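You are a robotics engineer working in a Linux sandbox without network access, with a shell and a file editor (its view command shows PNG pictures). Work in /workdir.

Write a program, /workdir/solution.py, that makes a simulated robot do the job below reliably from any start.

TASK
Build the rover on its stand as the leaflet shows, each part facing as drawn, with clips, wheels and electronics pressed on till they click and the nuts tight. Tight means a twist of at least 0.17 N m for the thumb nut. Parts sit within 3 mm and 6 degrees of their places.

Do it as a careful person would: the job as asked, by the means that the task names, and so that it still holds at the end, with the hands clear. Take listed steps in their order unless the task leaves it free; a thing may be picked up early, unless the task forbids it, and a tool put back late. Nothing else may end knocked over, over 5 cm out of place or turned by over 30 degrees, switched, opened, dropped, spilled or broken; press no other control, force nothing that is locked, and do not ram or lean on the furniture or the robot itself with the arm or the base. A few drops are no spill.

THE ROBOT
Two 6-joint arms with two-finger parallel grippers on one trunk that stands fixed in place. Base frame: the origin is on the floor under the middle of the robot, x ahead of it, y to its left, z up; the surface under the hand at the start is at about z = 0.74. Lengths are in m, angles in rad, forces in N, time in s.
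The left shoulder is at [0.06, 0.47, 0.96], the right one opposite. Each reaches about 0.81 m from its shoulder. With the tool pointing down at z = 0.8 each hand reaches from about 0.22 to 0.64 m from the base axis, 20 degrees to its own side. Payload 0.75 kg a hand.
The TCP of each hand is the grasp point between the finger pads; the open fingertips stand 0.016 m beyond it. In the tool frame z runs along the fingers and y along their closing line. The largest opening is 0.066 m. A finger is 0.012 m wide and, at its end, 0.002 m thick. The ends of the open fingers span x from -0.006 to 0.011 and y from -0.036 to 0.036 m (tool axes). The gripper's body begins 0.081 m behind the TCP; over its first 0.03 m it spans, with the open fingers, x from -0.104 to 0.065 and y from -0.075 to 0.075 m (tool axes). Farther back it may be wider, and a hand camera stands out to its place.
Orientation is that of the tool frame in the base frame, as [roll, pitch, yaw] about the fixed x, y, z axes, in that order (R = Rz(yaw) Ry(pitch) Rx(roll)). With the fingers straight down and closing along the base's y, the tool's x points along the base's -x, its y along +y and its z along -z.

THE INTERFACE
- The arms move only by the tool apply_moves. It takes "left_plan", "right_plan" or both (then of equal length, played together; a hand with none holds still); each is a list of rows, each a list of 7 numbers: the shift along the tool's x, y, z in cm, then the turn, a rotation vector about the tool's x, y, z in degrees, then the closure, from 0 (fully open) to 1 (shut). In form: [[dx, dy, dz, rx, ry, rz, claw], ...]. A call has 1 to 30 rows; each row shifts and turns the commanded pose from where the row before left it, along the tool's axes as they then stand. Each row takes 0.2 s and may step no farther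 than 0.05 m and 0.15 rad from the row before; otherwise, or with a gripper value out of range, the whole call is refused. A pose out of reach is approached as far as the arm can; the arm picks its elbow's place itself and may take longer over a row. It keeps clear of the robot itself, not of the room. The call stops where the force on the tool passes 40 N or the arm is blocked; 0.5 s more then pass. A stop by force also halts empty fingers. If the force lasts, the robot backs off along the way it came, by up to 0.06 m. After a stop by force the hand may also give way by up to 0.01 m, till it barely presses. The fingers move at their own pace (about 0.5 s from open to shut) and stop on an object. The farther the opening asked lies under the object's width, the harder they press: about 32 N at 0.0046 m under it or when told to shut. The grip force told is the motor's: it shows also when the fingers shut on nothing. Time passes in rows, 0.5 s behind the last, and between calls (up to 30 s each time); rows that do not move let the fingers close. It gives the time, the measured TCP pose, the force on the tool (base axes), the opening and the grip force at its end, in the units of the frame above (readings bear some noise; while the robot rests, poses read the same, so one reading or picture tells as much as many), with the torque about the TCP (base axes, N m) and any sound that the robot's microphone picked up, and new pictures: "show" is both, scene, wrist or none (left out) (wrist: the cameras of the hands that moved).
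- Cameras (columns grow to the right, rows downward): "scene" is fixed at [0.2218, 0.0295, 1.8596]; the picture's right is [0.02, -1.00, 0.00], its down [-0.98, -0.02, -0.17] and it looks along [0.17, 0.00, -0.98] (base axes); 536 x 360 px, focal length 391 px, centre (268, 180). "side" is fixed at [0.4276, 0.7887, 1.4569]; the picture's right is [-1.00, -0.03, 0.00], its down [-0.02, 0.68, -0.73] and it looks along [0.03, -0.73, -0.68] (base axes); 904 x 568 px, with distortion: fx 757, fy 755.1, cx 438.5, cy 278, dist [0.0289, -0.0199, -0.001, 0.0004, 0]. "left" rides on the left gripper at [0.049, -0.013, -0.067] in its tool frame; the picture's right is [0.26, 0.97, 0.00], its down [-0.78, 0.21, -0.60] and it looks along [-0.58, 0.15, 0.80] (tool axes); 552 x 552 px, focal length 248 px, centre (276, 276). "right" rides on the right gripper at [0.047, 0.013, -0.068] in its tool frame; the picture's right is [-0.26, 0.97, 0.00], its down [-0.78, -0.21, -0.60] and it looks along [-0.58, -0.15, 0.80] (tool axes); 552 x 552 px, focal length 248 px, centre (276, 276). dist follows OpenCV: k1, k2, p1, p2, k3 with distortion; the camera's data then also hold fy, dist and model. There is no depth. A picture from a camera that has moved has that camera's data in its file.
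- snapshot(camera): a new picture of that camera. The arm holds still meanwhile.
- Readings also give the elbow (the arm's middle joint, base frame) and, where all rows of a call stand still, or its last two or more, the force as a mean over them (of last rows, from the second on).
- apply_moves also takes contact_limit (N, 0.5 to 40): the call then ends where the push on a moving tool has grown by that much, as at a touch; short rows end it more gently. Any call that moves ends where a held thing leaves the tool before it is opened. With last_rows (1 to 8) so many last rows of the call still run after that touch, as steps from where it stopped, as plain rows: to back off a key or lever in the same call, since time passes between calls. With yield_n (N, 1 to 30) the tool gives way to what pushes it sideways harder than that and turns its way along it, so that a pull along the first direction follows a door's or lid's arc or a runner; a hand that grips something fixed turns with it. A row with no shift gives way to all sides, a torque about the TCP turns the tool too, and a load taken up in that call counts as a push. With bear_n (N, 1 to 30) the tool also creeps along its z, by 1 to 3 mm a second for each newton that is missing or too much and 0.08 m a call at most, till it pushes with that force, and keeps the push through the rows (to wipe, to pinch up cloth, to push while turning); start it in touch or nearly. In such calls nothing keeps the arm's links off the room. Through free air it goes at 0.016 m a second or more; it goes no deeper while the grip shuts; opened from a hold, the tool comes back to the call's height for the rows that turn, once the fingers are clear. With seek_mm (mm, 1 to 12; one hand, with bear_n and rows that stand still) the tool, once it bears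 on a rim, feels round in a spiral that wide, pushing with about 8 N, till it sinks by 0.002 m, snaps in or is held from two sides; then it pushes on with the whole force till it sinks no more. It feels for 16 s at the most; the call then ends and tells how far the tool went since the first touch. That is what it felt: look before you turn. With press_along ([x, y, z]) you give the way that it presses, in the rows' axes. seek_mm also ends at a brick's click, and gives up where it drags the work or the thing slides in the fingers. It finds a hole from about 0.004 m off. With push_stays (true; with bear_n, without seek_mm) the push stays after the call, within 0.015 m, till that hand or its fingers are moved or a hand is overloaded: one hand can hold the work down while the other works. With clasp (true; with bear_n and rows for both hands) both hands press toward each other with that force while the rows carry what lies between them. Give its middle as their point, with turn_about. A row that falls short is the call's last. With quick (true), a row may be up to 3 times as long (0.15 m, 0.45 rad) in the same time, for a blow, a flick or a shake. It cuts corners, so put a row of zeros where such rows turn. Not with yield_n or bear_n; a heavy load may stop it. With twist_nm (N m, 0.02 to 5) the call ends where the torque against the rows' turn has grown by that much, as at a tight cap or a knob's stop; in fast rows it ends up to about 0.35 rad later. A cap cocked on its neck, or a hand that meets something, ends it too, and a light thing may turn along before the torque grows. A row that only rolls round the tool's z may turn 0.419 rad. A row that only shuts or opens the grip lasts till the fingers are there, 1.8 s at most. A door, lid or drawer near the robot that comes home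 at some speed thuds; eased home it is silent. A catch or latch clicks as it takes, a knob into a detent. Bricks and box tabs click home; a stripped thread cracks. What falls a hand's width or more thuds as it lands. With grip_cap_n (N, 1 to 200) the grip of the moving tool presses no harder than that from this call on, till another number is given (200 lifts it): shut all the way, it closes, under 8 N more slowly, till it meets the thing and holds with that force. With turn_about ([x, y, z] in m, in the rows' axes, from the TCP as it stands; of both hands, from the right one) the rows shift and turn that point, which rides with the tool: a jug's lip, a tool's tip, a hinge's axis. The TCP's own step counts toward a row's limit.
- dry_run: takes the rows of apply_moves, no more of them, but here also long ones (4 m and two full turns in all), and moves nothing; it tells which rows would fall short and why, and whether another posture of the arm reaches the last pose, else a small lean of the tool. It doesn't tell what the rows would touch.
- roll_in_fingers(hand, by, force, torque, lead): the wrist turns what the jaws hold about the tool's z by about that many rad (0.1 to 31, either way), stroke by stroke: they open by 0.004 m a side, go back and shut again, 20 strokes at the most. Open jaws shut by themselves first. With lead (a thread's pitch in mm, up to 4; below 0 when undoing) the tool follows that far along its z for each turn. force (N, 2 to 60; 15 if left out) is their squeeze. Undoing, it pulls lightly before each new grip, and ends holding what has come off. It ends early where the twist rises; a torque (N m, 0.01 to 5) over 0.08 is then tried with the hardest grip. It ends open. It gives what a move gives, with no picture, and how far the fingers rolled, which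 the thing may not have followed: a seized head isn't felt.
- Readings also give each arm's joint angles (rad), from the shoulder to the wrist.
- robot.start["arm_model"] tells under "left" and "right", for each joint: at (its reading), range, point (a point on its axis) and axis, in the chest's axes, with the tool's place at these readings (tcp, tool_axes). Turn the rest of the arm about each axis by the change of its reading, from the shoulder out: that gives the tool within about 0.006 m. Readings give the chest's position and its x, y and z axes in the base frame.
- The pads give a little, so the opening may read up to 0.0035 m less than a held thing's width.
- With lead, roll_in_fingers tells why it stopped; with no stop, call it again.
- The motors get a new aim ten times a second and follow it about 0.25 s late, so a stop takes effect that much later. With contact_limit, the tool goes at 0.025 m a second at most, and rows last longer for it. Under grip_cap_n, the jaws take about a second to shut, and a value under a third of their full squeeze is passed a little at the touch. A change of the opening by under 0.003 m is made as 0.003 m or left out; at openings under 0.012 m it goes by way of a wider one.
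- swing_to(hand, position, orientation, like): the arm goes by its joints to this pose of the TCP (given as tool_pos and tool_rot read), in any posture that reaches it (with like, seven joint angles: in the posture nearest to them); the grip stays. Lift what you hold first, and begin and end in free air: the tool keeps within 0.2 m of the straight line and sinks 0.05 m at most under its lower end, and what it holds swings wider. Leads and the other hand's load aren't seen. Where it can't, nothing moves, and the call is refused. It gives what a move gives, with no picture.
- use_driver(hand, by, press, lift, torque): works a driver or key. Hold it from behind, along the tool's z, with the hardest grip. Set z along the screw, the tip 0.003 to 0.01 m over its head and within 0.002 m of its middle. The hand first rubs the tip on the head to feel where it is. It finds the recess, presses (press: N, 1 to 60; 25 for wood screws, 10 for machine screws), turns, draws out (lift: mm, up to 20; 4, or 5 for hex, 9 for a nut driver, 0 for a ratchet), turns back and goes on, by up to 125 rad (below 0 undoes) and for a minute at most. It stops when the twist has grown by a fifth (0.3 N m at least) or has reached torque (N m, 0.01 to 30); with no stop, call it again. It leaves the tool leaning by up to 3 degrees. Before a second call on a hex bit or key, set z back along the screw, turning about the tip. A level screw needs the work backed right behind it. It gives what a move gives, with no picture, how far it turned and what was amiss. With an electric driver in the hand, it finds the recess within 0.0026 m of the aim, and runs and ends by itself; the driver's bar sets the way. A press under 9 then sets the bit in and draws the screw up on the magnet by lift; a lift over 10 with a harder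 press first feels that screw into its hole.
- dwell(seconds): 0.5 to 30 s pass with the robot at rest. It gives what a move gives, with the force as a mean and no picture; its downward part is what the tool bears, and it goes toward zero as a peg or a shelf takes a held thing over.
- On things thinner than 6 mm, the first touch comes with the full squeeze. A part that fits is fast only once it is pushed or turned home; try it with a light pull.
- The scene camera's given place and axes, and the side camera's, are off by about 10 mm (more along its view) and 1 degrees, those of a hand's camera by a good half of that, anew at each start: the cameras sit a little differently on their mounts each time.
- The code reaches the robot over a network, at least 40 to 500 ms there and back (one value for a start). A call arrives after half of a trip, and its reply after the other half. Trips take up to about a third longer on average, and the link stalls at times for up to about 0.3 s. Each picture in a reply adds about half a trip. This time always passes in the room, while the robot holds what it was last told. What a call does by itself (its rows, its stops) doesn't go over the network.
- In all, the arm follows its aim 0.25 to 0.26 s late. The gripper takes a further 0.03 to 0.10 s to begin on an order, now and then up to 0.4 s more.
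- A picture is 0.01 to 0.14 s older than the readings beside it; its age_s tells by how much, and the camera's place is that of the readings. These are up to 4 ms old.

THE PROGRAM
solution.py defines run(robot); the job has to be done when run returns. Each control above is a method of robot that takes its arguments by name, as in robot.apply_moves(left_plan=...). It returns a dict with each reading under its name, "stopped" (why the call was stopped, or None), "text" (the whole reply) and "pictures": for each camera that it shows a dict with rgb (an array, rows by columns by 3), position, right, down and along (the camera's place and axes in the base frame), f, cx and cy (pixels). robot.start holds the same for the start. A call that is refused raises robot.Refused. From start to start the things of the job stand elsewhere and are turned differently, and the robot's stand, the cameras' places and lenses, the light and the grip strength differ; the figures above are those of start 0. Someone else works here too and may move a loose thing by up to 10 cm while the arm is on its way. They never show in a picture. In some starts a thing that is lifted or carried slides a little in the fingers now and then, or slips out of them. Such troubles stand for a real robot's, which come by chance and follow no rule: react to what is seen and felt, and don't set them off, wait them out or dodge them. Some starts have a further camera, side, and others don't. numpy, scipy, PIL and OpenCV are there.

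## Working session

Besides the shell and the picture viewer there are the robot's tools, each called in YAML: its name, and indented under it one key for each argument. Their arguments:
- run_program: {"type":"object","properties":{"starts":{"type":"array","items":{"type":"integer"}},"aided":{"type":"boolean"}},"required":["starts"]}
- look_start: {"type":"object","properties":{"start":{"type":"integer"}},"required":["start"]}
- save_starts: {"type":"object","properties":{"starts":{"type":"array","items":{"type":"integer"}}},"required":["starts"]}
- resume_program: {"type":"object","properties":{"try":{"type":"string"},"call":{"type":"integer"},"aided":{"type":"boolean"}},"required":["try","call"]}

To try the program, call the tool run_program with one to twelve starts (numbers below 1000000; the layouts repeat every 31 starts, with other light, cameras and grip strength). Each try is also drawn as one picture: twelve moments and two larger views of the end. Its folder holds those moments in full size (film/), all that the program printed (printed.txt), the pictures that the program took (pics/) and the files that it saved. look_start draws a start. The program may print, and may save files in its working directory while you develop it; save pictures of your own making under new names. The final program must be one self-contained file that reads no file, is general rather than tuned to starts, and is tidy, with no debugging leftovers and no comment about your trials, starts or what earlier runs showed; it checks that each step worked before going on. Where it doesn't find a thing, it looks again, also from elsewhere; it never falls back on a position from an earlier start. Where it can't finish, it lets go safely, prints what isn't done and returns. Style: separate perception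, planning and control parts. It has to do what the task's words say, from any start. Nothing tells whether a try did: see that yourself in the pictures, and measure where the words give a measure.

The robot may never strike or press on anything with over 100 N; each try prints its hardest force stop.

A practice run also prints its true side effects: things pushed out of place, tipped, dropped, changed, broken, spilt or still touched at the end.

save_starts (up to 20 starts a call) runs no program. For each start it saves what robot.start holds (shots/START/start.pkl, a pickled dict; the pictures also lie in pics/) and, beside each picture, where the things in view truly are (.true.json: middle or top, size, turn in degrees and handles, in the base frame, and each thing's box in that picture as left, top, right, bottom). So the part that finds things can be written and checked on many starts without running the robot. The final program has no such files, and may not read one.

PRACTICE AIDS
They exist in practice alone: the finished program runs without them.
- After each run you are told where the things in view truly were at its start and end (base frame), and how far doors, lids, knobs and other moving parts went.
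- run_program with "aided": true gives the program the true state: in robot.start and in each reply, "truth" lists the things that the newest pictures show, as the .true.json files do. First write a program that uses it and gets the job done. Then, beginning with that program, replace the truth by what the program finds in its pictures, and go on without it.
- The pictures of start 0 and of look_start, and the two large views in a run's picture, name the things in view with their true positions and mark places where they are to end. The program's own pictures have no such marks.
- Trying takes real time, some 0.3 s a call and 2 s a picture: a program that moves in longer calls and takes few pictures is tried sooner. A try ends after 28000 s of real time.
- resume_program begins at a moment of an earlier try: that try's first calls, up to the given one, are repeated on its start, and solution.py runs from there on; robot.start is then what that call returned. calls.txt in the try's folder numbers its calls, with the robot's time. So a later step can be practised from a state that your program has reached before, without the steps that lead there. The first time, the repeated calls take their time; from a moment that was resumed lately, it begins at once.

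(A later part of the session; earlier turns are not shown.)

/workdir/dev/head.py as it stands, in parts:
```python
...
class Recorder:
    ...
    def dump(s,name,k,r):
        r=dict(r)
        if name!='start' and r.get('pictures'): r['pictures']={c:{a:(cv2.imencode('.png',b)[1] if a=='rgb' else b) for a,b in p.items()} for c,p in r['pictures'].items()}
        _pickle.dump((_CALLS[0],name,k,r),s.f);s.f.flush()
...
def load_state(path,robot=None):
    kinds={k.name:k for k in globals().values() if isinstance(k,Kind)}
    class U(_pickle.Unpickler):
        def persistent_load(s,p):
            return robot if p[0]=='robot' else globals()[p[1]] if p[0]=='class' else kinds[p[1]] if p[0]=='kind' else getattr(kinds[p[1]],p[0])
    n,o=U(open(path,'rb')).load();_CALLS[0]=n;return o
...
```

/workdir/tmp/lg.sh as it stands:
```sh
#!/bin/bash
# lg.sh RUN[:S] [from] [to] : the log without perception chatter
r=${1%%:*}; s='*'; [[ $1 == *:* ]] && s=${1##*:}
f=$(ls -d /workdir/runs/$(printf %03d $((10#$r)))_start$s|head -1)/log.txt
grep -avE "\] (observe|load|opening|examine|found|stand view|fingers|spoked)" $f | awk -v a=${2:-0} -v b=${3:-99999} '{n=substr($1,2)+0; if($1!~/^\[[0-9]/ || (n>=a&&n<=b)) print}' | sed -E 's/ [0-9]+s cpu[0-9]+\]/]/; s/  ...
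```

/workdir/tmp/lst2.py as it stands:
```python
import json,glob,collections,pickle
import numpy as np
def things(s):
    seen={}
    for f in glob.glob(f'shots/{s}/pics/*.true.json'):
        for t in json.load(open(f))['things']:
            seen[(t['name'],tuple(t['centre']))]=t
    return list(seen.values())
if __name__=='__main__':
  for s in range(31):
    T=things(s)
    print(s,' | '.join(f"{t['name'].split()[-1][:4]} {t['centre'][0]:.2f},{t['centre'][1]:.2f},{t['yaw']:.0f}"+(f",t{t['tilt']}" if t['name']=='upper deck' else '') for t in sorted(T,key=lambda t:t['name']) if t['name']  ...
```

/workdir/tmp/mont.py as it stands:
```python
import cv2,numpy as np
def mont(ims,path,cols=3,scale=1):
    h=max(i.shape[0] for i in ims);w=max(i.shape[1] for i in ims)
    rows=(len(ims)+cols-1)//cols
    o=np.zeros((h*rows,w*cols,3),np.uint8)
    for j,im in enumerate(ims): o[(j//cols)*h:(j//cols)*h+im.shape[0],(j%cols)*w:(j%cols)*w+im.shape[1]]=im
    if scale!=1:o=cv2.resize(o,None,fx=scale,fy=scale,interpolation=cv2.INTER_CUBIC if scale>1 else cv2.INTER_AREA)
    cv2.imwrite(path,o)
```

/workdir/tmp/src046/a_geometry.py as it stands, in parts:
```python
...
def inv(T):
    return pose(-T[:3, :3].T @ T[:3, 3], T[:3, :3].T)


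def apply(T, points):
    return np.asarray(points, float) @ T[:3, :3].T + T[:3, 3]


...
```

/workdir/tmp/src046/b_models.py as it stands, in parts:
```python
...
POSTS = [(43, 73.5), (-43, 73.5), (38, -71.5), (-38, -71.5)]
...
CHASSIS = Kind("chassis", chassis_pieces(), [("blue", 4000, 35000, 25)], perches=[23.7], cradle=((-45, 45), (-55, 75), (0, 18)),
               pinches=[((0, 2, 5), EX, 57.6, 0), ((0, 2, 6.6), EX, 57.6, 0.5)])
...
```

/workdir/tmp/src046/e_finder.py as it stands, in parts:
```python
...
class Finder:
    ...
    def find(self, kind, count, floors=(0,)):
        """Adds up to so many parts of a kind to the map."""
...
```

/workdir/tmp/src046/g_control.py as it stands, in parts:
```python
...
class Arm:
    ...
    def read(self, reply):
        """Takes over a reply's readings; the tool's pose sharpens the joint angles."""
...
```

```bash
cd /workdir; cat > tmp/d20.py <<'EOF'
import re,glob,numpy as np,collections
rows=[];counts=[]
def nums(s): return [float(x) for x in re.findall(r'-?\d+\.?\d*(?:e-?\d+)?',s)]
for f in sorted(glob.glob('runs/04[3-6]_start*/log.txt')):
    kind=None;seat=None;n=0;before=None;tip=0
    for l in open(f,errors='ignore'):
        m=re.match(r'\[(\d+)[^\]]*\] (\w+) ?(.*)',l)
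        if not m: continue
        c,w,rest=m.groups()
        if w=='plan':
            if n: counts.append((f[5:17],kind,n,'fail'))
            kind=rest.split()[0];n=0
            last=rest.split('|')[-1]; seat=nums(last[last.find('['):]) if '[' in last else None; hand=last.split()[0] if last.split() else ''
        if w=='before': before=nums(rest)
        if w=='tipped': tip=nums(rest)[0]
        if w=='probe' and kind=='motor':
            v=nums(rest);n+=1
            rows.append((f[5:17],int(c),hand,*before,v[3],*v[4:7],max(v[7:9]),tip,v[-1]))
        elif w=='probe': n+=1
        if w=='seated': counts.append((f[5:17],kind,n,'ok'));n=0
import pickle;pickle.dump(rows,open('tmp/motor_probes.pkl','wb'))
for k in ('chassis','battery','motor','clip','wheel','spacer','deck','thumb','board','beacon','sensor','controller','distance'):
    c=[n for _,kind,n,r in counts if kind==k and r=='ok']
    if c: print(k,len(c),'mean',round(np.mean(c),1),'hist',np.bincount(c)[1:],'fails',sum(kind==k and r=='fail' for _,kind,n,r in counts))
print(set(k for _,k,_,_ in counts))
EOF
python3 tmp/d20.py; sed -n '/^def motor_pieces/,/^def /p;/^def chassis_pieces/,/^def /p' src/b_models.py
```

```text
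chassis 35 mean 1.1 hist [32  2  1] fails 0
battery 35 mean 2.0 hist [20  9  0  2  2  0  1  1] fails 0
motor 69 mean 2.8 hist [30 13  7  4  6  2  4  1  0  1  0  1] fails 8
clip 64 mean 1.1 hist [58  5  1] fails 2
wheel 66 mean 1.0 hist [64  2] fails 1
spacer 122 mean 1.1 hist [115   4   2   1] fails 0
thumb 105 mean 1.3 hist [84 15  3  2  0  0  0  0  1] fails 2
board 20 mean 1.4 hist [15  3  1  0  1] fails 0
beacon 23 mean 1.1 hist [22  0  0  1] fails 0
sensor 21 mean 1.5 hist [13  7  0  0  1] fails 0
{'upper', 'battery', 'wheel', 'spacer', 'clip', 'beacon', 'chassis', 'sensor', 'board', 'motor', 'thumb'}
def chassis_pieces():
    pieces = [(slab(52.5, 83.5, 9, (-PLATE, 0)), "blue"), mark(2.3, 0, (0, 2.5)), mark(3.95, 0, (0, 62.5)),
              (rod(8, (-21, -PLATE), (0, -68)), "other")]
    for at in POSTS:
        pieces += [(rod(2.4, (0, 45.6), at, sides=12), "blue"),
                   (lathe([(2.47, 45.6), (2.47, 60.7), (1.5, 62.2)], at, sides=12), "metal")]
    for k in SIDES:
        walls = [((35.7, 38.4), (-60, -15), 8.8), ((22.1, 35.7), (-60, -57.2), 8.8), ((22.1, 35.7), (-17.8, -15), 8.8),
                 ((28.9, 49.1), (-12, -9.2), 7.8), ((28.9, 49.1), (61.2, 64), 7.8)]
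        walls += [(x, y, height) for x, height in (((26.1, 28.9), 10.7), ((49.1, 52), 6.8)) for y in ((-12, 13.8), (31.2, 64))]
        pieces += [(box(k * np.array(x), y, (0, height)), "blue") for x, y, height in walls]
    return pieces


def deck_pieces():
def motor_pieces():
    return [(box((-9.6, 9.6), (-12.8, 34.5), (-11, 11)), "yellow"), (rod(10.1, (-31.2, -12.8), axis="y"), "metal"),
            (rod(10.1, (-35, -31.2), axis="y"), "black"),
            (lathe([(2.56, 9.6), (2.56, 26), (1.6, 27.1)], (23.6, 0), "x", 12), "white")]


def clip_pieces():
```

```bash
cd /workdir; tmp/lg.sh 046:222 200 1000 | grep -E "plan motor|probe|TROUBLE|tipped|settle|seated|before" | awk '/before/{b=$0;sub(/.*before/,"",b);next} /tipped/{t=$3;next} {print $0, (/probe/? " B" b " T" t:"")}' | sed -E 's/probe \[[^]]*\]//' | cut -c1-170 | head -75
```

```text
[206] settle 0.1 [-0.69 -5.28 0.12 -0.32 -0.3 -0.89] pinch at [ 4. -0.81 12.48] 
[220] TROUBLE there was no way to put the motor aside 
[220] plan motor 13.0 | l w22 [313. 93. 750.] tilt 1 | l w22 [435. 215. 750.] tilt 1 | l w22 [435. 215. 750.] tilt 39 | l w22 [348. -0. 774.] tilt 50 | l w19 [348. -0. 77
[220] plan motor 9.8 | r w19 [ 325. -125. 751.] tilt 45 | r w19 [399. 108. 774.] tilt 45 | l w19 [399. 108. 774.] tilt 50 | l w19 [502. 41. 794.] tilt 40  
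[228] settle 0.44 [-0.48 1.31 -0.13 -1.09 -0.24 -1.4 ] pinch at [ 3.35 0.59 11.47] 
[236] plan motor 5.0 | l w19 [400. 108. 774.] tilt 45 | l w19 [502. 41. 794.] tilt 45  
[245] settle 0.67 [-0.34 1. 0.42 -0.19 0.21 -0.92] pinch at [ 2.9 0.32 12.63] 
[253]  0.0 [-0.73 0.44 -3.86] [3.74 3.98] [-5.17 6.58 6.14]  B [ 0.42 -0.3 -11.72] [-0.22 -0.14 0.05] T0.2
[260]  0.0 [-1.23 -1.17 -3.22] [2.91 3.53] [-6.54 10.13 6.51]  B [ -0.38 -0.83 -12.56] [-0.08 0.08 0.01] T7.4
[266]  1.3 [-0.82 -0.8 -5.39] [5.23 5.56] [-6.43 9.91 6.48]  B [ -0.16 -1.6 -12.28] [-0.05 -0.05 0.99] T1.5
[272]  -1.3 [-1.1 1.08 -6.06] [5.83 6.3 ] [-6.91 9.71 6.77]  B [ 0.23 -0.74 -12.56] [-0.29 -0.09 -1.28] T0.2
[278]  0.0 [ 0.18 0.89 -3.27] [3.13 3.4 ] [-7.27 10.12 6. ]  B [ 0.14 -0.1 -11.33] [-0.07 -0.01 0.07] T0.2
[285]  0.7 [-1.25 0.78 -4.17] [4.13 4.21] [-7.12 11.71 6.45]  B [ -0.24 0.11 -10.93] [-0.11 -0.25 0.77] T0.2
[292]  -0.7 [-2.54 0.96 -6.93] [6.51 7.34] [-4.78 6.49 6.53]  B [ -0.45 -0.41 -12.78] [-0.21 -0.1 -0.55] T0.2
[298]  0.0 [-1.25 -1.09 -4.44] [4.2 4.69] [-6.56 9.96 6.97]  B [ -0.29 -1.86 -12.07] [-0.19 -0.06 -0.05] T4.0
[304]  0.7 [-0.96 -0.87 -4.73] [4.38 5.08] [-5.81 8.12 6.33]  B [ 1.58 -1.19 -12.06] [-0.25 -0.27 0.8 ] T4.0
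[310]  -0.7 [ 0.12 0.82 -3.63] [3.3 3.96] [ 0. -1.5 5.17]  B [ 0.92 0.77 -13.35] [ 0.02 0.18 -0.8 ] T0.2
[317]  0.0 [ -3.11 4.35 -10.17] [ 9.55 10.76] [-5.71 7.37 8.86]  B [ 0.89 2.86 -11.69] [ 0.1 -0.21 0.16] T0.2
[323]  0.7 [-0.79 0.99 -3.75] [3.72 3.79] [-9.71 14.25 7.17]  B [ -0.81 0.47 -12.87] [-0.08 -0.13 0.6 ] T0.2
[330]  -0.7 [-3.16 1.52 -6.94] [6.57 7.3 ] [-8.64 13.18 9.33]  B [ -2.19 0.68 -12.72] [ 0.05 0.26 -0.77] T0.2
[336]  0.0 [ -3.39 2.42 -10.22] [10.01 10.43] [-6.94 9.06 9.39]  B [ -1.69 -1.32 -11.19] [-0.2 0.01 -0.16] T0.2
[342]  0.7 [-3.06 -1.26 -6.85] [6.43 7.27] [-6.82 9.19 7.85]  B [ -1.1 -0.99 -13.63] [ 0.06 -0.11 0.85] T0.2
[348]  -0.7 [-0.87 -1.52 -4.16] [4.02 4.3 ] [-4.05 4.72 5.99]  B [ -0.62 -1.77 -12.95] [ 0.05 0.3 -1.06] T5.3
[354]  0.0 [-0.52 0.15 -4.2 ] [4. 4.4] [-2.65 3.05 5.52]  B [ 1.51 -1.8 -12.4 ] [ 0.11 -0.02 -0.01] T0.2
[361]  0.7 [ 0.37 0.9 -7.48] [7.19 7.77] [-4.39 6.32 7.54]  B [ 1.49 -1.32 -13.24] [-0.08 -0.07 0.55] T0.2
[367]  -0.7 [ 0.4 1.3 -7.51] [7.09 7.93] [-3.61 4.11 9.56]  B [ 1.33 1.71 -14.09] [ 0.26 0.15 -0.59] T0.2
[373]  0.0 [ 0.33 1.1 -3.41] [3.29 3.52] [-6.71 10.47 5.67]  B [ 0.97 1.16 -12.68] [-0.14 -0.04 0.12] T0.2
[377] TROUBLE the motor does not go home in its seat 
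[378] plan motor 9.1 | l w19 [ 319. -143. 774.] tilt 45 | r w19 [ 319. -143. 774.] tilt 45 | r w19 [502. 41. 794.] tilt 45  
[385] plan motor 13.2 | l w22 [314. 93. 749.] tilt 0 | l w22 [435. 215. 750.] tilt 1 | l w22 [435. 215. 750.] tilt 34 | l w22 [274. 45. 774.] tilt 55 | r w19 [274. 45. 77
[385] plan motor 5.3 | r w19 [ 319. -142. 774.] tilt 45 | r w19 [502. 41. 794.] tilt 45  
[393] settle 0.67 [ 0.28 1.04 -0.36 -0.18 -0.2 -0.04] pinch at [ 2.4 0.09 11.07] 
[401]  0.0 [ 0.51 -2.57 -6.23] [6.01 6.45] [0.31 1.73 5.87]  B [ -1.13 -0.88 -12.39] [-0.13 0.26 -0.03] T0.9
[407]  0.0 [ 0.43 -3.08 -6.58] [6.52 6.65] [ -8.54 -13.84 6.48]  B [ -0.03 -0.49 -12.94] [-0.03 0.02 -0.07] T0.2
[413]  1.3 [-1.49 -1.24 -8.11] [7.94 8.28] [-3.99 -6.57 4.6 ]  B [ 0.14 0.28 -10.43] [ 0.09 -0.03 1.24] T0.2
[419]  -1.3 [-0.05 -1.67 -6.33] [6.16 6.51] [ -6.48 -10.77 7.81]  B [ 0.25 -0.58 -13.4 ] [-0.14 0.11 -1.35] T1.2
[425]  0.0 [ 0.11 -0.37 -6.57] [6.27 6.87] [ -6.91 -12.37 7.71]  B [ -0.16 0.96 -13.59] [-0.09 0.07 0.04] T0.5
[431]  0.7 [-2.2 -2.54 -8.7 ] [8.32 9.09] [0.1 1.73 4.62]  B [ 0.36 1.41 -10.52] [ 0.22 -0.2 0.91] T0.3
[437]  -0.7 [-0.45 -2.84 -6.32] [6.24 6.4 ] [ -7.26 -13.48 6.84]  B [ -1.26 -0.3 -12.1 ] [-0.03 0.14 -0.55] T0.9
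[443]  0.0 [-1.16 -1.63 -7.3 ] [7.04 7.56] [ -8.49 -13.7 6.7 ]  B [ -0.28 -0.93 -12.73] [-0.1 0.14 0.21] T0.6
[449]  0.7 [-0.45 -1.29 -6.44] [6.2 6.68] [ -5.86 -10.33 8. ]  B [ 0.59 -0.83 -10.94] [ 0.28 -0.05 0.61] T0.4
[455]  -0.7 [-0.09 -1.32 -6.39] [6.22 6.57] [ -6.06 -11.16 6.93]  B [ 0.35 0.22 -14.22] [-0.26 0.04 -0.75] T1.0
[461]  0.0 [-0.23 -0.33 -6.57] [6.43 6.72] [-5.2 -8. 4.99]  B [ 0.88 0.99 -11.28] [-0.24 0. -0.1 ] T0.3
[467]  0.7 [ 0.13 -2.39 -6.65] [6.5 6.81] [-1.42 -1.86 4.78]  B [ -1.1 2.06 -12.23] [-0.24 -0.03 0.69] T0.2
[473]  -0.7 [ 0.25 -2.28 -6.61] [6.35 6.87] [ -6.86 -10.41 7.38]  B [ -1.45 0.96 -14.23] [-0.1 0.03 -0.6 ] T0.4
[479]  0.0 [ 0.38 -1.94 -6.4 ] [6.32 6.48] [-3.55 -5.24 6.65]  B [ -2.2 0.06 -13.36] [ 0.12 -0.01 0.03] T0.2
[485]  0.7 [-0.25 -5.89 -7.27] [7.17 7.39] [ -6.4 -10.11 7.26]  B [ -1.83 -0.97 -13.83] [-0.02 0.15 0.89] T0.5
[491]  -0.7 [-0.15 -4.04 -6.66] [6.45 6.88] [ -7.46 -12.79 6.06]  B [ 0.42 -1.27 -10.42] [ 0.03 -0.16 -0.81] T0.8
[497]  0.0 [ 0.28 -2.29 -6.15] [6.12 6.19] [ -7.82 -12.69 6.65]  B [ 0.85 -2.11 -12.33] [ 0.16 -0.02 -0.31] T0.5
[503]  0.7 [ 0.16 -2.04 -6.41] [6.21 6.63] [ -6.58 -11.05 6.8 ]  B [ 1.77 -0.67 -13.15] [0.27 0.07 0.63] T0.3
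[509]  -0.7 [ 0.65 -1.56 -7.69] [7.42 7.96] [-4.73 -7.46 6.68]  B [ 2.28 -0.46 -13.09] [ 0.01 0.11 -0.68] T0.3
[515]  0.0 [ 0.06 -0.48 -7.17] [7.08 7.26] [ -6.36 -10.95 7.32]  B [ 1.66 1.58 -12.2 ] [ 0.13 -0.05 0.13] T0.4
[518] TROUBLE the motor does not go home in its seat 
[519] plan motor 10.0 | r w19 [391. 122. 774.] tilt 42 | l w19 [391. 122. 774.] tilt 65 | l w19 [502. 41. 794.] tilt 25  
[526] plan motor 6.4 | l w19 [391. 123. 774.] tilt 60 | l w19 [502. 41. 794.] tilt 30  
[526] plan motor 14.8 | l w22 [314. 93. 750.] tilt 0 | l w22 [295. 115. 750.] tilt 1 | l w22 [295. 115. 750.] tilt 34 | l w22 [348. -0. 774.] tilt 55 | l w19 [348. -0. 77
[534] settle 0.69 [ 0.42 -1.45 -0.55 0.03 -0.39 -0.08] pinch at [ 4.19 0.25 11.79] 
[542]  0.0 [ 0.69 -0.04 -0.94] [1.04 0.83] [-1.11 0.88 3.14]  B [ 0.96 0.17 -11.1 ] [-0.07 -0.1 0.01] T0.2
[543] seated [-0.09 0.37 -0.3 ] 
[546] plan motor 13.0 | l w22 [314. 93. 749.] tilt 0 | l w22 [435. 220. 750.] tilt 1 | l w22 [435. 220. 750.] tilt 39 | l w22 [323. 53. 774.] tilt 50 | r w19 [323. 53. 77
[553] settle 0.46 [ 0.37 -0.82 0.06 0.04 0.32 -0.71] pinch at [ 3.29 -0.34 11.86] 
[560] plan motor 9.6 | l w22 [434. 221. 750.] tilt 44 | l w22 [ 314. -158. 774.] tilt 45 | r w19 [ 314. -158. 774.] tilt 45 | r w19 [502. -37. 794.] tilt 45  
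[567] settle 0.47 [ 1.54 -1.95 -1.19 -0.69 0.22 -0.91] pinch at [ 4.6 -0.61 9.3 ] 
[575] plan motor 5.1 | r w19 [ 314. -160. 775.] tilt 45 | r w19 [502. -37. 794.] tilt 45  
[583] settle 0.66 [ 0.2 0.54 0.06 0.44 -0.16 0.96] pinch at [ 2.91 -0.31 11.83] 
[591]  0.0 [-0.28 -0.76 -6.66] [6.47 6.85] [-7.26 -8.74 9.38]  B [ 1.45 -0.37 -11.29] [ 0.15 -0.03 0.19] T0.1
[597]  0.0 [-0.77 -0.53 -7.71] [7.35 8.08] [-7.04 -8.65 9.27]  B [ 0.94 0.86 -10.33] [ 0.37 -0.17 -0.15] T0.1
[603]  1.3 [-0.44 -0.77 -6.88] [6.76 6.99] [-7.47 -9.55 8.8 ]  B [ 0.22 0.17 -14.15] [-0.07 0.03 1.41] T0.1
[609]  -1.3 [-0.68 -0.31 -6.91] [6.89 6.93] [-6.54 -6.87 9.91]  B [ -0.2 0.6 -12.15] [ 0.15 -0.11 -1.28] T0.1
[615]  0.0 [-0.07 -0.08 -6.53] [6.34 6.72] [ -8.87 -11.64 9.58]  B [ -0.11 -0.16 -13.76] [-0.29 0.12 -0.1 ] T0.1
[621]  0.7 [-0.88 -1.12 -7.15] [7.07 7.25] [-10.24 -13.12 11.13]  B [ -1.2 0.91 -11.21] [-0.05 -0.2 0.78] T0.1
[627]  -0.7 [-0.92 -0.34 -7.35] [7.11 7.58] [-7.54 -8.19 11.11]  B [ -0.44 0.39 -11.89] [ 0.07 -0.25 -0.61] T0.1
[633]  0.0 [-0.33 -0.83 -6.64] [6.57 6.72] [ -9.33 -11.85 10.88]  B [ -0.4 -0.81 -14.22] [-0.21 0.1 0.18] T0.1
[639]  0.7 [ 0.08 -0.89 -6.4 ] [6.17 6.64] [ -8.1 -11.59 9.83]  B [ 0.1 -0.37 -13.14] [-0.16 0.21 0.86] T0.1
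[645]  -0.7 [-0.5 0.04 -7.38] [7.08 7.69] [-10.63 -14.29 11.76]  B [ 1.32 0.96 -12.6 ] [ 0.24 -0.22 -0.78] T0.1
```

```bash
cd /workdir; tmp/lg.sh 046:222 645 1000 | grep -E "plan motor|TROUBLE|settle|seated" | cut -c1-200 | head -20; python3 tmp/lk.py 046:222 253,425,615 "(100,100,452,452,1.6,3)" plain; cp tmp/a.png tmp/b.png;  python3 tmp/lk.py 046:222 253,425,615 "(100,100,452,452,1.6,3)"; python3 -c "
import cv2,numpy as np
cv2.imwrite('tmp/a.png',np.vstack([cv2.imread('tmp/b.png'),cv2.imread('tmp/a.png')]))"
```

```text
[708] TROUBLE the motor does not go home in its seat
[709] plan motor 9.5 | r w19 [ 311. -157. 774.] tilt 45 | l w19 [ 311. -157. 774.] tilt 45 | l w19 [502. -37. 794.] tilt 45 
[716] plan motor 5.6 | l w19 [ 311. -157. 774.] tilt 45 | l w19 [502. -37. 794.] tilt 45 
[724] settle 0.67 [-0.81 0.78 0.59 -0.07 -0.87 -0.39] pinch at [ 3.54 0.1 11.19]
[850] TROUBLE the motor does not go home in its seat
[851] plan motor 10.5 | l w19 [ 346. -127. 774.] tilt 43 | r w19 [ 346. -127. 774.] tilt 55 | r w19 [502. -37. 794.] tilt 35 
[858] plan motor 6.7 | r w19 [ 345. -127. 774.] tilt 55 | r w19 [502. -37. 794.] tilt 35 
[866] settle 0.6 [-0.31 1.95 0.13 -0.36 0.51 0.27] pinch at [ 2.79 -0.18 12.16]
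[874] seated [-0.15 0.5 -0.05]
[885] settle 0.62 [ 0.84 -0.17 -0.95 0.73 0.32 0.1 ] pinch at [ 3.2 -0.1 11.48]
[896] seated [-0.43 -0.46 -1.84]
[908] settle 0.65 [-0.58 0.48 0.12 0.05 0.27 -0.24] pinch at [ 2.6 0.1 11.63]
[910] TROUBLE the arm was stopped on its way
[991] TROUBLE no clip is to be found
[996] TROUBLE no clip is to be found
```

View /workdir/tmp/a.png

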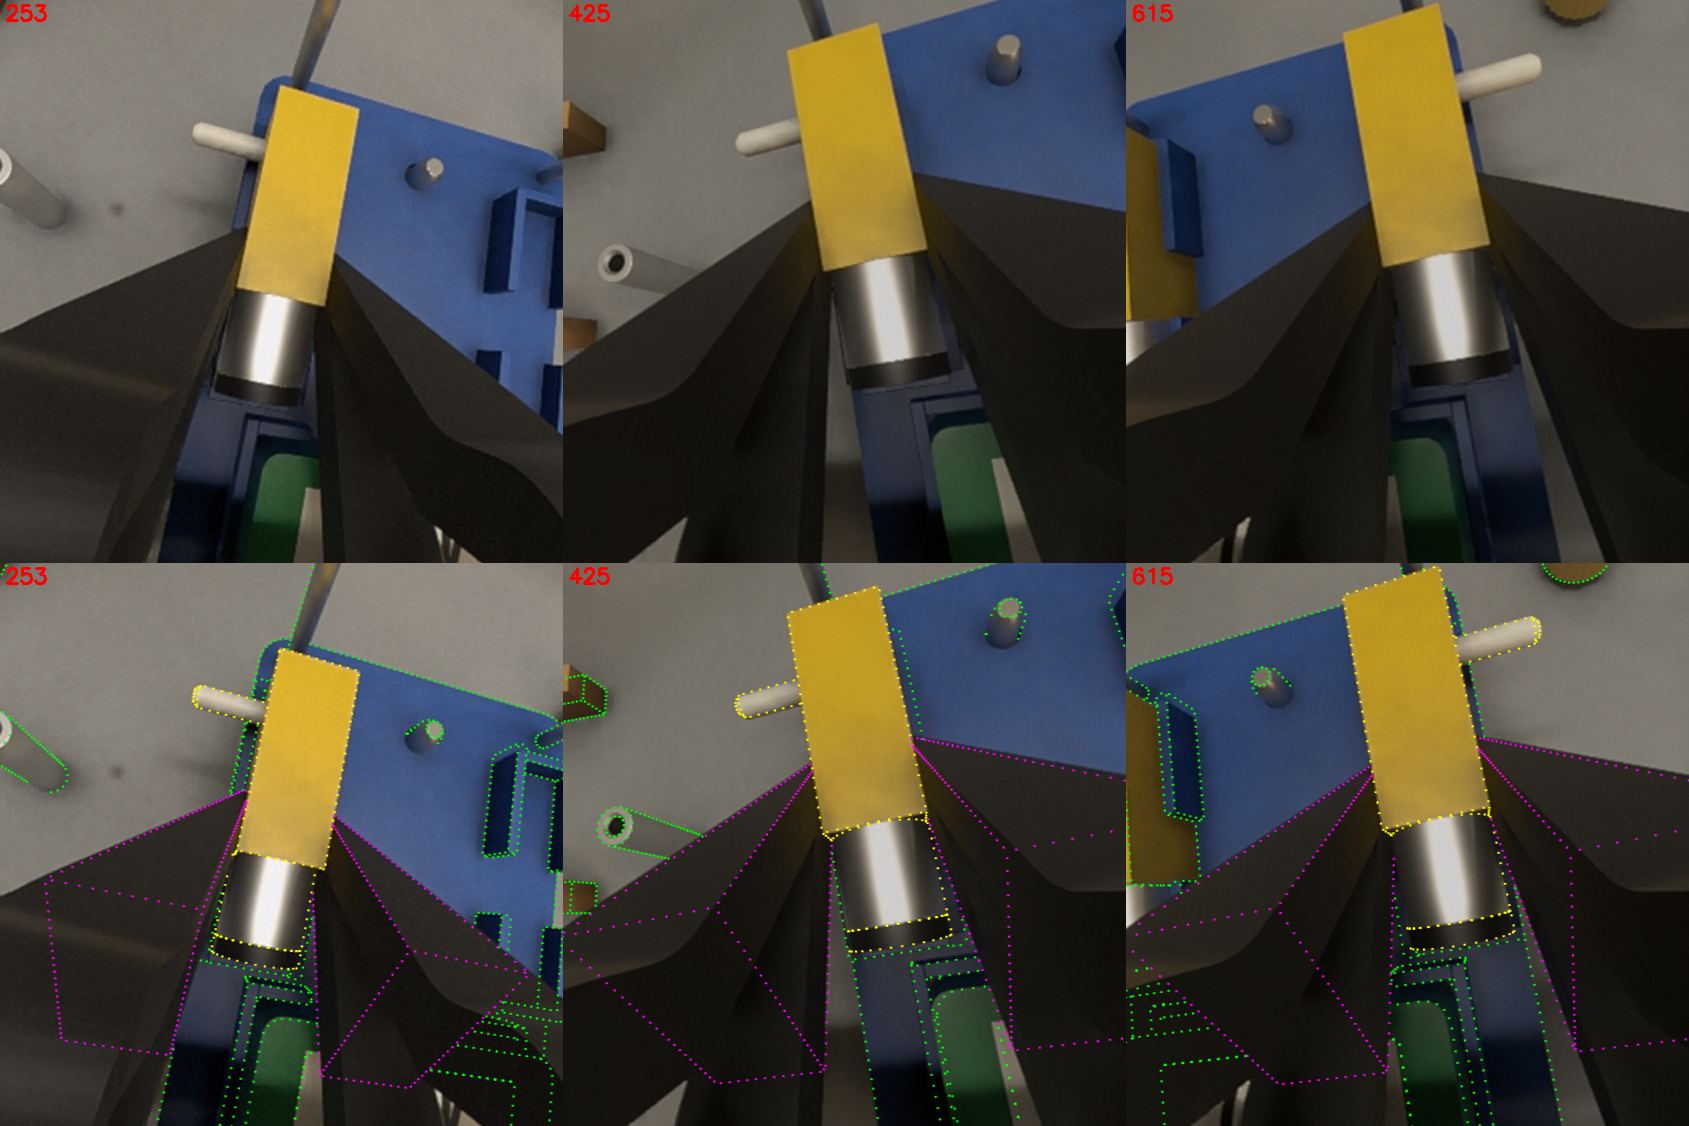

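```bash
cd /workdir; sed -n '/^def finger_shape/,$p' src/b_zrobot.py | head -60; grep -n "^POSTS" src/b_models.py; cat > tmp/d21.py <<'EOF'
exec(open('/workdir/dev/lib.py').read())
run=glob.glob('/workdir/runs/046_start222')[0]
for c in (253,278,310,425,461,615,633,542,874,730,760):
    f=f'{run}/looks/{c}.pkl'
    if not os.path.exists(f): print(c,'none');continue
    T,ff,cen,hand,op,mount,things,held=load_state(f)
    tool=T@inv(mount)
    ch=[t for t in things if len(t.shape.centres)==len(CHASSIS.shape.centres)][0]
    loc=inv(ch.T)@tool
    posts=apply(inv(tool)@ch.T,[(*at,62.2) for at in POSTS])
    print(c,hand,'tool in chassis',loc[:3,3].round(1),'z',loc[:3,2].round(2),'post tops in tool',posts[2:].round(0).tolist())
EOF
python3 tmp/d21.py
```

```text
def finger_shape(opening, margin=0.0):
    return Shape(finger_pieces(opening, margin), 1.5)


def finger_root_shape(opening):
    return Shape(finger_root_pieces(opening), 50)


@functools.lru_cache(maxsize=None)
def gripper_shape(hand, opening):
    """Fingers, rail, motor, wrist, the housing behind and the camera in front."""
    camera = -15 if hand == "left" else 15
    body = [box((-24, 24), (-78, 78), (-102, -70)), box((-38, 30), (-30, 30), (-225, -100)),
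            np.vstack([box((-109,), (-26, 26), (-120, -86)), box((-36,), (-26, 26), (-145, -100))]),
            np.vstack([box((43, 70), (camera - 15, camera + 15), (-95, -64)),
                       box((22,), (camera - 7, camera + 7), (-90, -76))])]
    return Shape(finger_pieces(opening) + finger_root_pieces(opening) + [(corners, "black") for corners in body], 5)


@functools.lru_cache(maxsize=None)
def limb_shape():
    """Upper arm or forearm, from the joint at its root, in short lengths."""
    return Shape([(rod(42, (z, z + 40), sides=8), "black") for z in range(-20, 280, 40)], 50)


def trunk_shape():
    """The platform that carries the arms, and their feet."""
    feet = [(rod(105, (800, 990), (60, 470 * k)), "black") for k in SIDES]
    return Shape(feet + [(box((-100, 182), (-680, 680), (760, 845)), "black")], 20)
6:POSTS = [(43, 73.5), (-43, 73.5), (38, -71.5), (-38, -71.5)]
253 left tool in chassis [-38.9  11.6  24.5] z [-0.    0.71 -0.71] post tops in tool [[-31.0, 77.0, -86.0], [-32.0, 1.0, -85.0]]
278 left tool in chassis [-38.3  10.6  24. ] z [-0.01  0.71 -0.71] post tops in tool [[-30.0, 76.0, -86.0], [-31.0, 0.0, -85.0]]
310 left tool in chassis [-38.3  10.6  24.2] z [-0.01  0.71 -0.7 ] post tops in tool [[-30.0, 76.0, -86.0], [-31.0, -0.0, -85.0]]
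425 right tool in chassis [-39.2  11.5  28.7] z [ 0.    0.75 -0.66] post tops in tool [[-31.0, 77.0, -84.0], [-30.0, 1.0, -84.0]]
461 right tool in chassis [-39.1  12.   28.8] z [-0.    0.74 -0.67] post tops in tool [[-32.0, 76.0, -85.0], [-31.0, 0.0, -84.0]]
615 right tool in chassis [39.2 11.4 26.6] z [-0.    0.71 -0.7 ] post tops in tool [[-33.0, -2.0, -84.0], [-31.0, -78.0, -84.0]]
633 right tool in chassis [38.3 11.7 26.7] z [ 0.    0.71 -0.7 ] post tops in tool [[-33.0, -0.0, -84.0], [-32.0, -76.0, -84.0]]
542 left tool in chassis [-39.2  11.5  22.6] z [-0.    0.5  -0.87] post tops in tool [[-52.0, 77.0, -76.0], [-52.0, 1.0, -76.0]]
874 right tool in chassis [39.5 12.8 22.1] z [ 0.    0.57 -0.82] post tops in tool [[-47.0, -1.0, -81.0], [-47.0, -77.0, -81.0]]
730 none
760 left tool in chassis [39.7 12.3 38.3] z [ 0.02  0.73 -0.68] post tops in tool [[-40.0, 0.0, -77.0], [-41.0, -76.0, -79.0]]
```

```bash
cd /workdir; for r in 046:228 045:204 043:106 043:116; do echo == $r; tmp/lg.sh $r | awk '/\] plan /{p=$0;s=""} /tipped/{t=$3} /probe/{x=$0; sub(/.*\] \[/,"",x); y=$0; n=split($0,a,/\] *\[/); split(a[n-1],b," "); s=s " " b[1] (t>1?"T":"")} /does not go home/{print substr(p,1,200); print "   ", s; print "   ", $0}'; done
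```

```text
== 046:228
[240] plan motor 5.0 | r w19 [ 462. -328. 774.] tilt 45 | r w19 [453. -87. 795.] tilt 45 
     3.24 5.43 9.9 9.67 2.97 2.86 3.8 9.7 6.54 3.69 9.65 6.84 3.33 4.29T 3.35 6.38 6.54 6.3 9.91 9.77
    [379] TROUBLE the motor does not go home in its seat
== 045:204
[304] plan motor 5.0 | l w19 [321. 214. 774.] tilt 45 | l w19 [451. 10. 795.] tilt 45 
     6.38 5.31 6.02 5.82 5.47 5.01T 5.1 6.75 5.96 6.47T 6.29T 7.08 6.2 6.27 7.31 6.42 6.51 6.63 5.11 7.49
    [437] TROUBLE the motor does not go home in its seat
[632] plan wheel 3.7 | r w26 [ 331. -269. 772.] tilt 5 | r w26 [475. -18. 795.] tilt 10 
     10.07 9.96 9.89 10.03 9.84 9.92 10.03 9.95 9.89 9.91 10.04 9.91 9.95 10.05 9.8 9.73 9.77 10.4
    [770] TROUBLE the wheel does not go home in its seat
[1311] plan thumb nut 3.5 | r w24 [ 454. -285. 740.] tilt 5 | r w24 [353. 11. 830.] tilt 5 
     14.94 11.97 11.76 12.11 15.02 11.5 13.01 14.21 11.54 11.92 13.93 13.85 13.62 13.87 14. 13.36 10.93 12.41
    [1445] TROUBLE the thumb nut does not go home in its seat
== 043:106
[250] plan clip 4.9 | l w27 [325. 185. 748.] tilt 45 | l w27 [445. -14. 801.] tilt 45 
     14.84 14.41 16.3 15.78 15.02 16.05 14.83 14.8 16.35 14.56 16.5 14.05 17.06 15.18 15.96 15.04 14.82 14.15
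    [401] TROUBLE the clip does not go home in its seat
== 043:116
[257] plan motor 3.8 | r w19 [ 519. -406. 751.] tilt 10 | r w19 [454. -90. 795.] tilt 10 
     8.45 8.74 8.49 8.62 8.82 9.39 9.18 5.04 9.03 9.02 9.09 9.26 9.27 9.3 5.6 5.12 5.01T 5.69T 5.62T 10.17
    [389] TROUBLE the motor does not go home in its seat
```

```bash
cd /workdir; cat > tmp/d21.py <<'EOF'
exec(open('/workdir/dev/lib.py').read())
import re
for r,lo,hi in (('046_start228',240,379),('045_start204',304,437),('043_start106',250,401),('043_start116',257,389)):
  run='/workdir/runs/'+r;print(r)
  cs=[int(m.group(1)) for l in open(run+'/log.txt',errors='ignore') for m in [re.match(r'\[(\d+)[^\]]*\] probe',l)] if m and lo<int(m.group(1))<hi]
  for c in cs[:6]:
    f=f'{run}/looks/{c}.pkl'
    if not os.path.exists(f): print(c,'none');continue
    T,ff,cen,hand,op,mount,things,held=load_state(f)
    tool=T@inv(mount)
    ch=[t for t in things if len(t.shape.centres)==len(CHASSIS.shape.centres)][0]
    loc=inv(ch.T)@tool
    posts=apply(inv(tool)@ch.T,[(*at,62.2) for at in POSTS])
    print(c,hand,'tool in chassis',loc[:3,3].round(1),'z',loc[:3,2].round(2),'post tops in tool',posts.round(0).tolist())
EOF
python3 tmp/d21.py; tmp/lg.sh 043:116 257 330 | cut -c1-150 | head -30
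```

```text
046_start228
255 right tool in chassis [39.4 10.3 24.7] z [ 0.    0.71 -0.7 ] post tops in tool [[71.0, 4.0, 19.0], [72.0, -82.0, 19.0], [-31.0, -2.0, -85.0], [-30.0, -78.0, -85.0]]
262 right tool in chassis [39.5 11.5 27. ] z [ 0.01  0.72 -0.69] post tops in tool [[68.0, 4.0, 20.0], [70.0, -82.0, 20.0], [-32.0, -1.0, -84.0], [-31.0, -77.0, -85.0]]
268 right tool in chassis [36.7 12.3 31.6] z [ 0.01  0.72 -0.69] post tops in tool [[65.0, 5.0, 23.0], [64.0, -81.0, 22.0], [-36.0, 3.0, -82.0], [-37.0, -73.0, -82.0]]
274 right tool in chassis [37.6 12.4 31.5] z [-0.02  0.72 -0.69] post tops in tool [[64.0, 7.0, 23.0], [66.0, -79.0, 25.0], [-35.0, -2.0, -82.0], [-34.0, -78.0, -80.0]]
280 right tool in chassis [38.9  9.9 24.4] z [ 0.    0.71 -0.7 ] post tops in tool [[71.0, 4.0, 19.0], [72.0, -82.0, 18.0], [-30.0, -1.0, -85.0], [-30.0, -77.0, -85.0]]
287 right tool in chassis [38.6  9.6 24.4] z [ 0.01  0.71 -0.7 ] post tops in tool [[72.0, 4.0, 19.0], [72.0, -82.0, 18.0], [-30.0, 1.0, -84.0], [-30.0, -75.0, -85.0]]
045_start204
319 left tool in chassis [41.3 11.8 28.3] z [ 0.    0.73 -0.68] post tops in tool [[67.0, -0.0, 22.0], [65.0, -86.0, 22.0], [-32.0, -2.0, -84.0], [-34.0, -78.0, -85.0]]
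325 left tool in chassis [39.9 11.4 27.3] z [-0.    0.73 -0.68] post tops in tool [[68.0, 2.0, 22.0], [66.0, -84.0, 22.0], [-31.0, -2.0, -85.0], [-32.0, -78.0, -84.0]]
331 left tool in chassis [39.2 11.4 28.1] z [ 0.02  0.74 -0.67] post tops in tool [[67.0, 1.0, 23.0], [63.0, -85.0, 21.0], [-31.0, 2.0, -84.0], [-34.0, -74.0, -86.0]]
337 left tool in chassis [39.8 11.3 27.8] z [-0.02  0.74 -0.68] post tops in tool [[67.0, 3.0, 22.0], [66.0, -83.0, 24.0], [-31.0, -3.0, -84.0], [-32.0, -79.0, -83.0]]
343 left tool in chassis [40.  11.4 27.5] z [-0.    0.74 -0.68] post tops in tool [[68.0, 1.0, 22.0], [66.0, -85.0, 22.0], [-31.0, -1.0, -85.0], [-32.0, -77.0, -84.0]]
349 left tool in chassis [40.  11.8 26.9] z [ 0.01  0.73 -0.68] post tops in tool [[68.0, 1.0, 21.0], [65.0, -85.0, 21.0], [-31.0, -0.0, -85.0], [-33.0, -76.0, -86.0]]
043_start106
265 left tool in chassis [-38.8  12.5  41.4] z [ 0.01  0.7  -0.71] post tops in tool [[58.0, 82.0, 29.0], [58.0, -4.0, 28.0], [-46.0, 77.0, -73.0], [-45.0, 1.0, -74.0]]
273 left tool in chassis [-39.3  13.2  40.9] z [ 0.01  0.7  -0.71] post tops in tool [[58.0, 82.0, 28.0], [58.0, -4.0, 27.0], [-46.0, 78.0, -74.0], [-45.0, 2.0, -75.0]]
281 left tool in chassis [-38.8  13.1  42.8] z [ 0.01  0.7  -0.71] post tops in tool [[56.0, 82.0, 29.0], [57.0, -4.0, 29.0], [-47.0, 77.0, -73.0], [-46.0, 1.0, -73.0]]
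289 left tool in chassis [-39.   12.2  42.3] z [ 0.    0.7  -0.71] post tops in tool [[58.0, 82.0, 29.0], [58.0, -4.0, 29.0], [-46.0, 77.0, -73.0], [-46.0, 1.0, -73.0]]
297 left tool in chassis [-38.5  14.6  41.5] z [ 0.    0.71 -0.71] post tops in tool [[56.0, 82.0, 27.0], [56.0, -4.0, 27.0], [-47.0, 76.0, -76.0], [-46.0, 0.0, -76.0]]
304 left tool in chassis [-38.3  14.5  42.6] z [ 0.01  0.7  -0.71] post tops in tool [[55.0, 82.0, 28.0], [56.0, -4.0, 28.0], [-48.0, 77.0, -74.0], [-47.0, 1.0, -74.0]]
043_start116
271 right tool in chassis [36.6 29.7 38.8] z [-0.04 -0.12 -0.99] post tops in tool [[-41.0, -5.0, -29.0], [-41.0, 81.0, -25.0], [103.0, -1.0, -11.0], [103.0, 75.0, -8.0]]
277 right tool in chassis [37.7 28.  38.8] z [-0.04 -0.13 -0.99] post tops in tool [[-42.0, -4.0, -29.0], [-42.0, 82.0, -26.0], [102.0, 0.0, -11.0], [102.0, 76.0, -8.0]]
283 right tool in chassis [39.3 27.1 38.3] z [-0.04 -0.13 -0.99] post tops in tool [[-43.0, -2.0, -30.0], [-41.0, 84.0, -26.0], [101.0, -0.0, -10.0], [102.0, 76.0, -7.0]]
289 right tool in chassis [37.6 28.3 38.6] z [-0.04 -0.13 -0.99] post tops in tool [[-42.0, -6.0, -29.0], [-44.0, 80.0, -26.0], [102.0, 3.0, -11.0], [100.0, 79.0, -8.0]]
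295 right tool in chassis [37.3 27.8 38.6] z [-0.05 -0.13 -0.99] post tops in tool [[-42.0, -4.0, -30.0], [-43.0, 81.0, -25.0], [102.0, 0.0, -10.0], [101.0, 76.0, -7.0]]
301 right tool in chassis [39.4 26.4 39.9] z [-0.04 -0.12 -0.99] post tops in tool [[-44.0, -2.0, -28.0], [-43.0, 84.0, -24.0], [100.0, 1.0, -10.0], [101.0, 76.0, -7.0]]
[257] misfit motor 1 0.79 [ 0.7 0.38 -0.44 -0.39 0.39 0.16]
[257] checkpoint 3
[257] plan motor 3.8 | r w19 [ 519. -406. 751.] tilt 10 | r w19 [454. -90. 795.] tilt 10 
[259] pinpoint motor 0.87 1.1
[263] reached [-0.64 0.05 -0.22]
[264] settle 0.73 [-0.44 -0.51 0.35 0.86 0.13 -0.22] pinch at [ 3.47 -0.27 12.62]
[266] SLIP [-0.9 -0.26 3.98 1.05 2.23 0.19] 0.42 0.74 65 107
[270] before [ 0.25 0.35 -12.2 ] [ 0.18 -0.26 0.07]
[271] tipped 0.1 0.59
[271] probe [0. 0. 0.] 0.0 [-3.45 -2.69 -8.92] [8.45 9.38] [ 1.13 0.11 10.24]
[276] before [ 0.06 -0.87 -13.01] [-0.31 0.32 -0.05]
[277] tipped 0.1 0.6
[277] probe [0. 0. 0.] 0.0 [-1.47 -1.52 -8.97] [8.74 9.2 ] [-10.21 -9.06 10.7 ]
[282] before [ 0.28 0.37 -11.83] [ 0.12 -0.15 1.38]
[283] tipped 0.1 0.58
[283] probe [0. 0. 0.] 1.3 [-0.43 0.03 -8.55] [8.49 8.6 ] [ 0.52 -0.91 11.92]
[288] before [ -0.67 -1.09 -13.77] [-0.28 0.13 -1.45]
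[289] tipped 0.1 0.61
[289] probe [0. 0. 0.] -1.3 [-1.79 -1.64 -8.93] [8.62 9.23] [ 6.08 4.3 13.25]
[294] before [ 0.33 -0.53 -12.53] [ 0.02 -0.07 -0.19]
[295] tipped 0.1 0.62
[295] probe [0.28 0.85 0. ] 0.0 [-1.19 -2.16 -9.01] [8.82 9.21] [ 4.67 3.26 13.88]
[300] before [ 0.97 0.67 -10.49] [0.24 0.11 0.66]
[301] tipped 0.0 0.59
[301] probe [-0.6 0.67 -0. ] 0.7 [ 0.05 -0. -9.48] [9.39 9.58] [-8.51 -8.01 9.5 ]
[306] before [ 0.49 -0.29 -12.21] [-0.1 0.2 -0.49]
[307] tipped 0.2 0.59
[307] probe [-0.88 -0.18 -0. ] -0.7 [-0.45 -1.1 -9.35] [9.18 9.52] [ 2.54 1.73 12.58]
[312] before [ 0.48 1.53 -8.3 ] [-0.09 0.05 0.11]
[313] tipped 0.3 0.56
```

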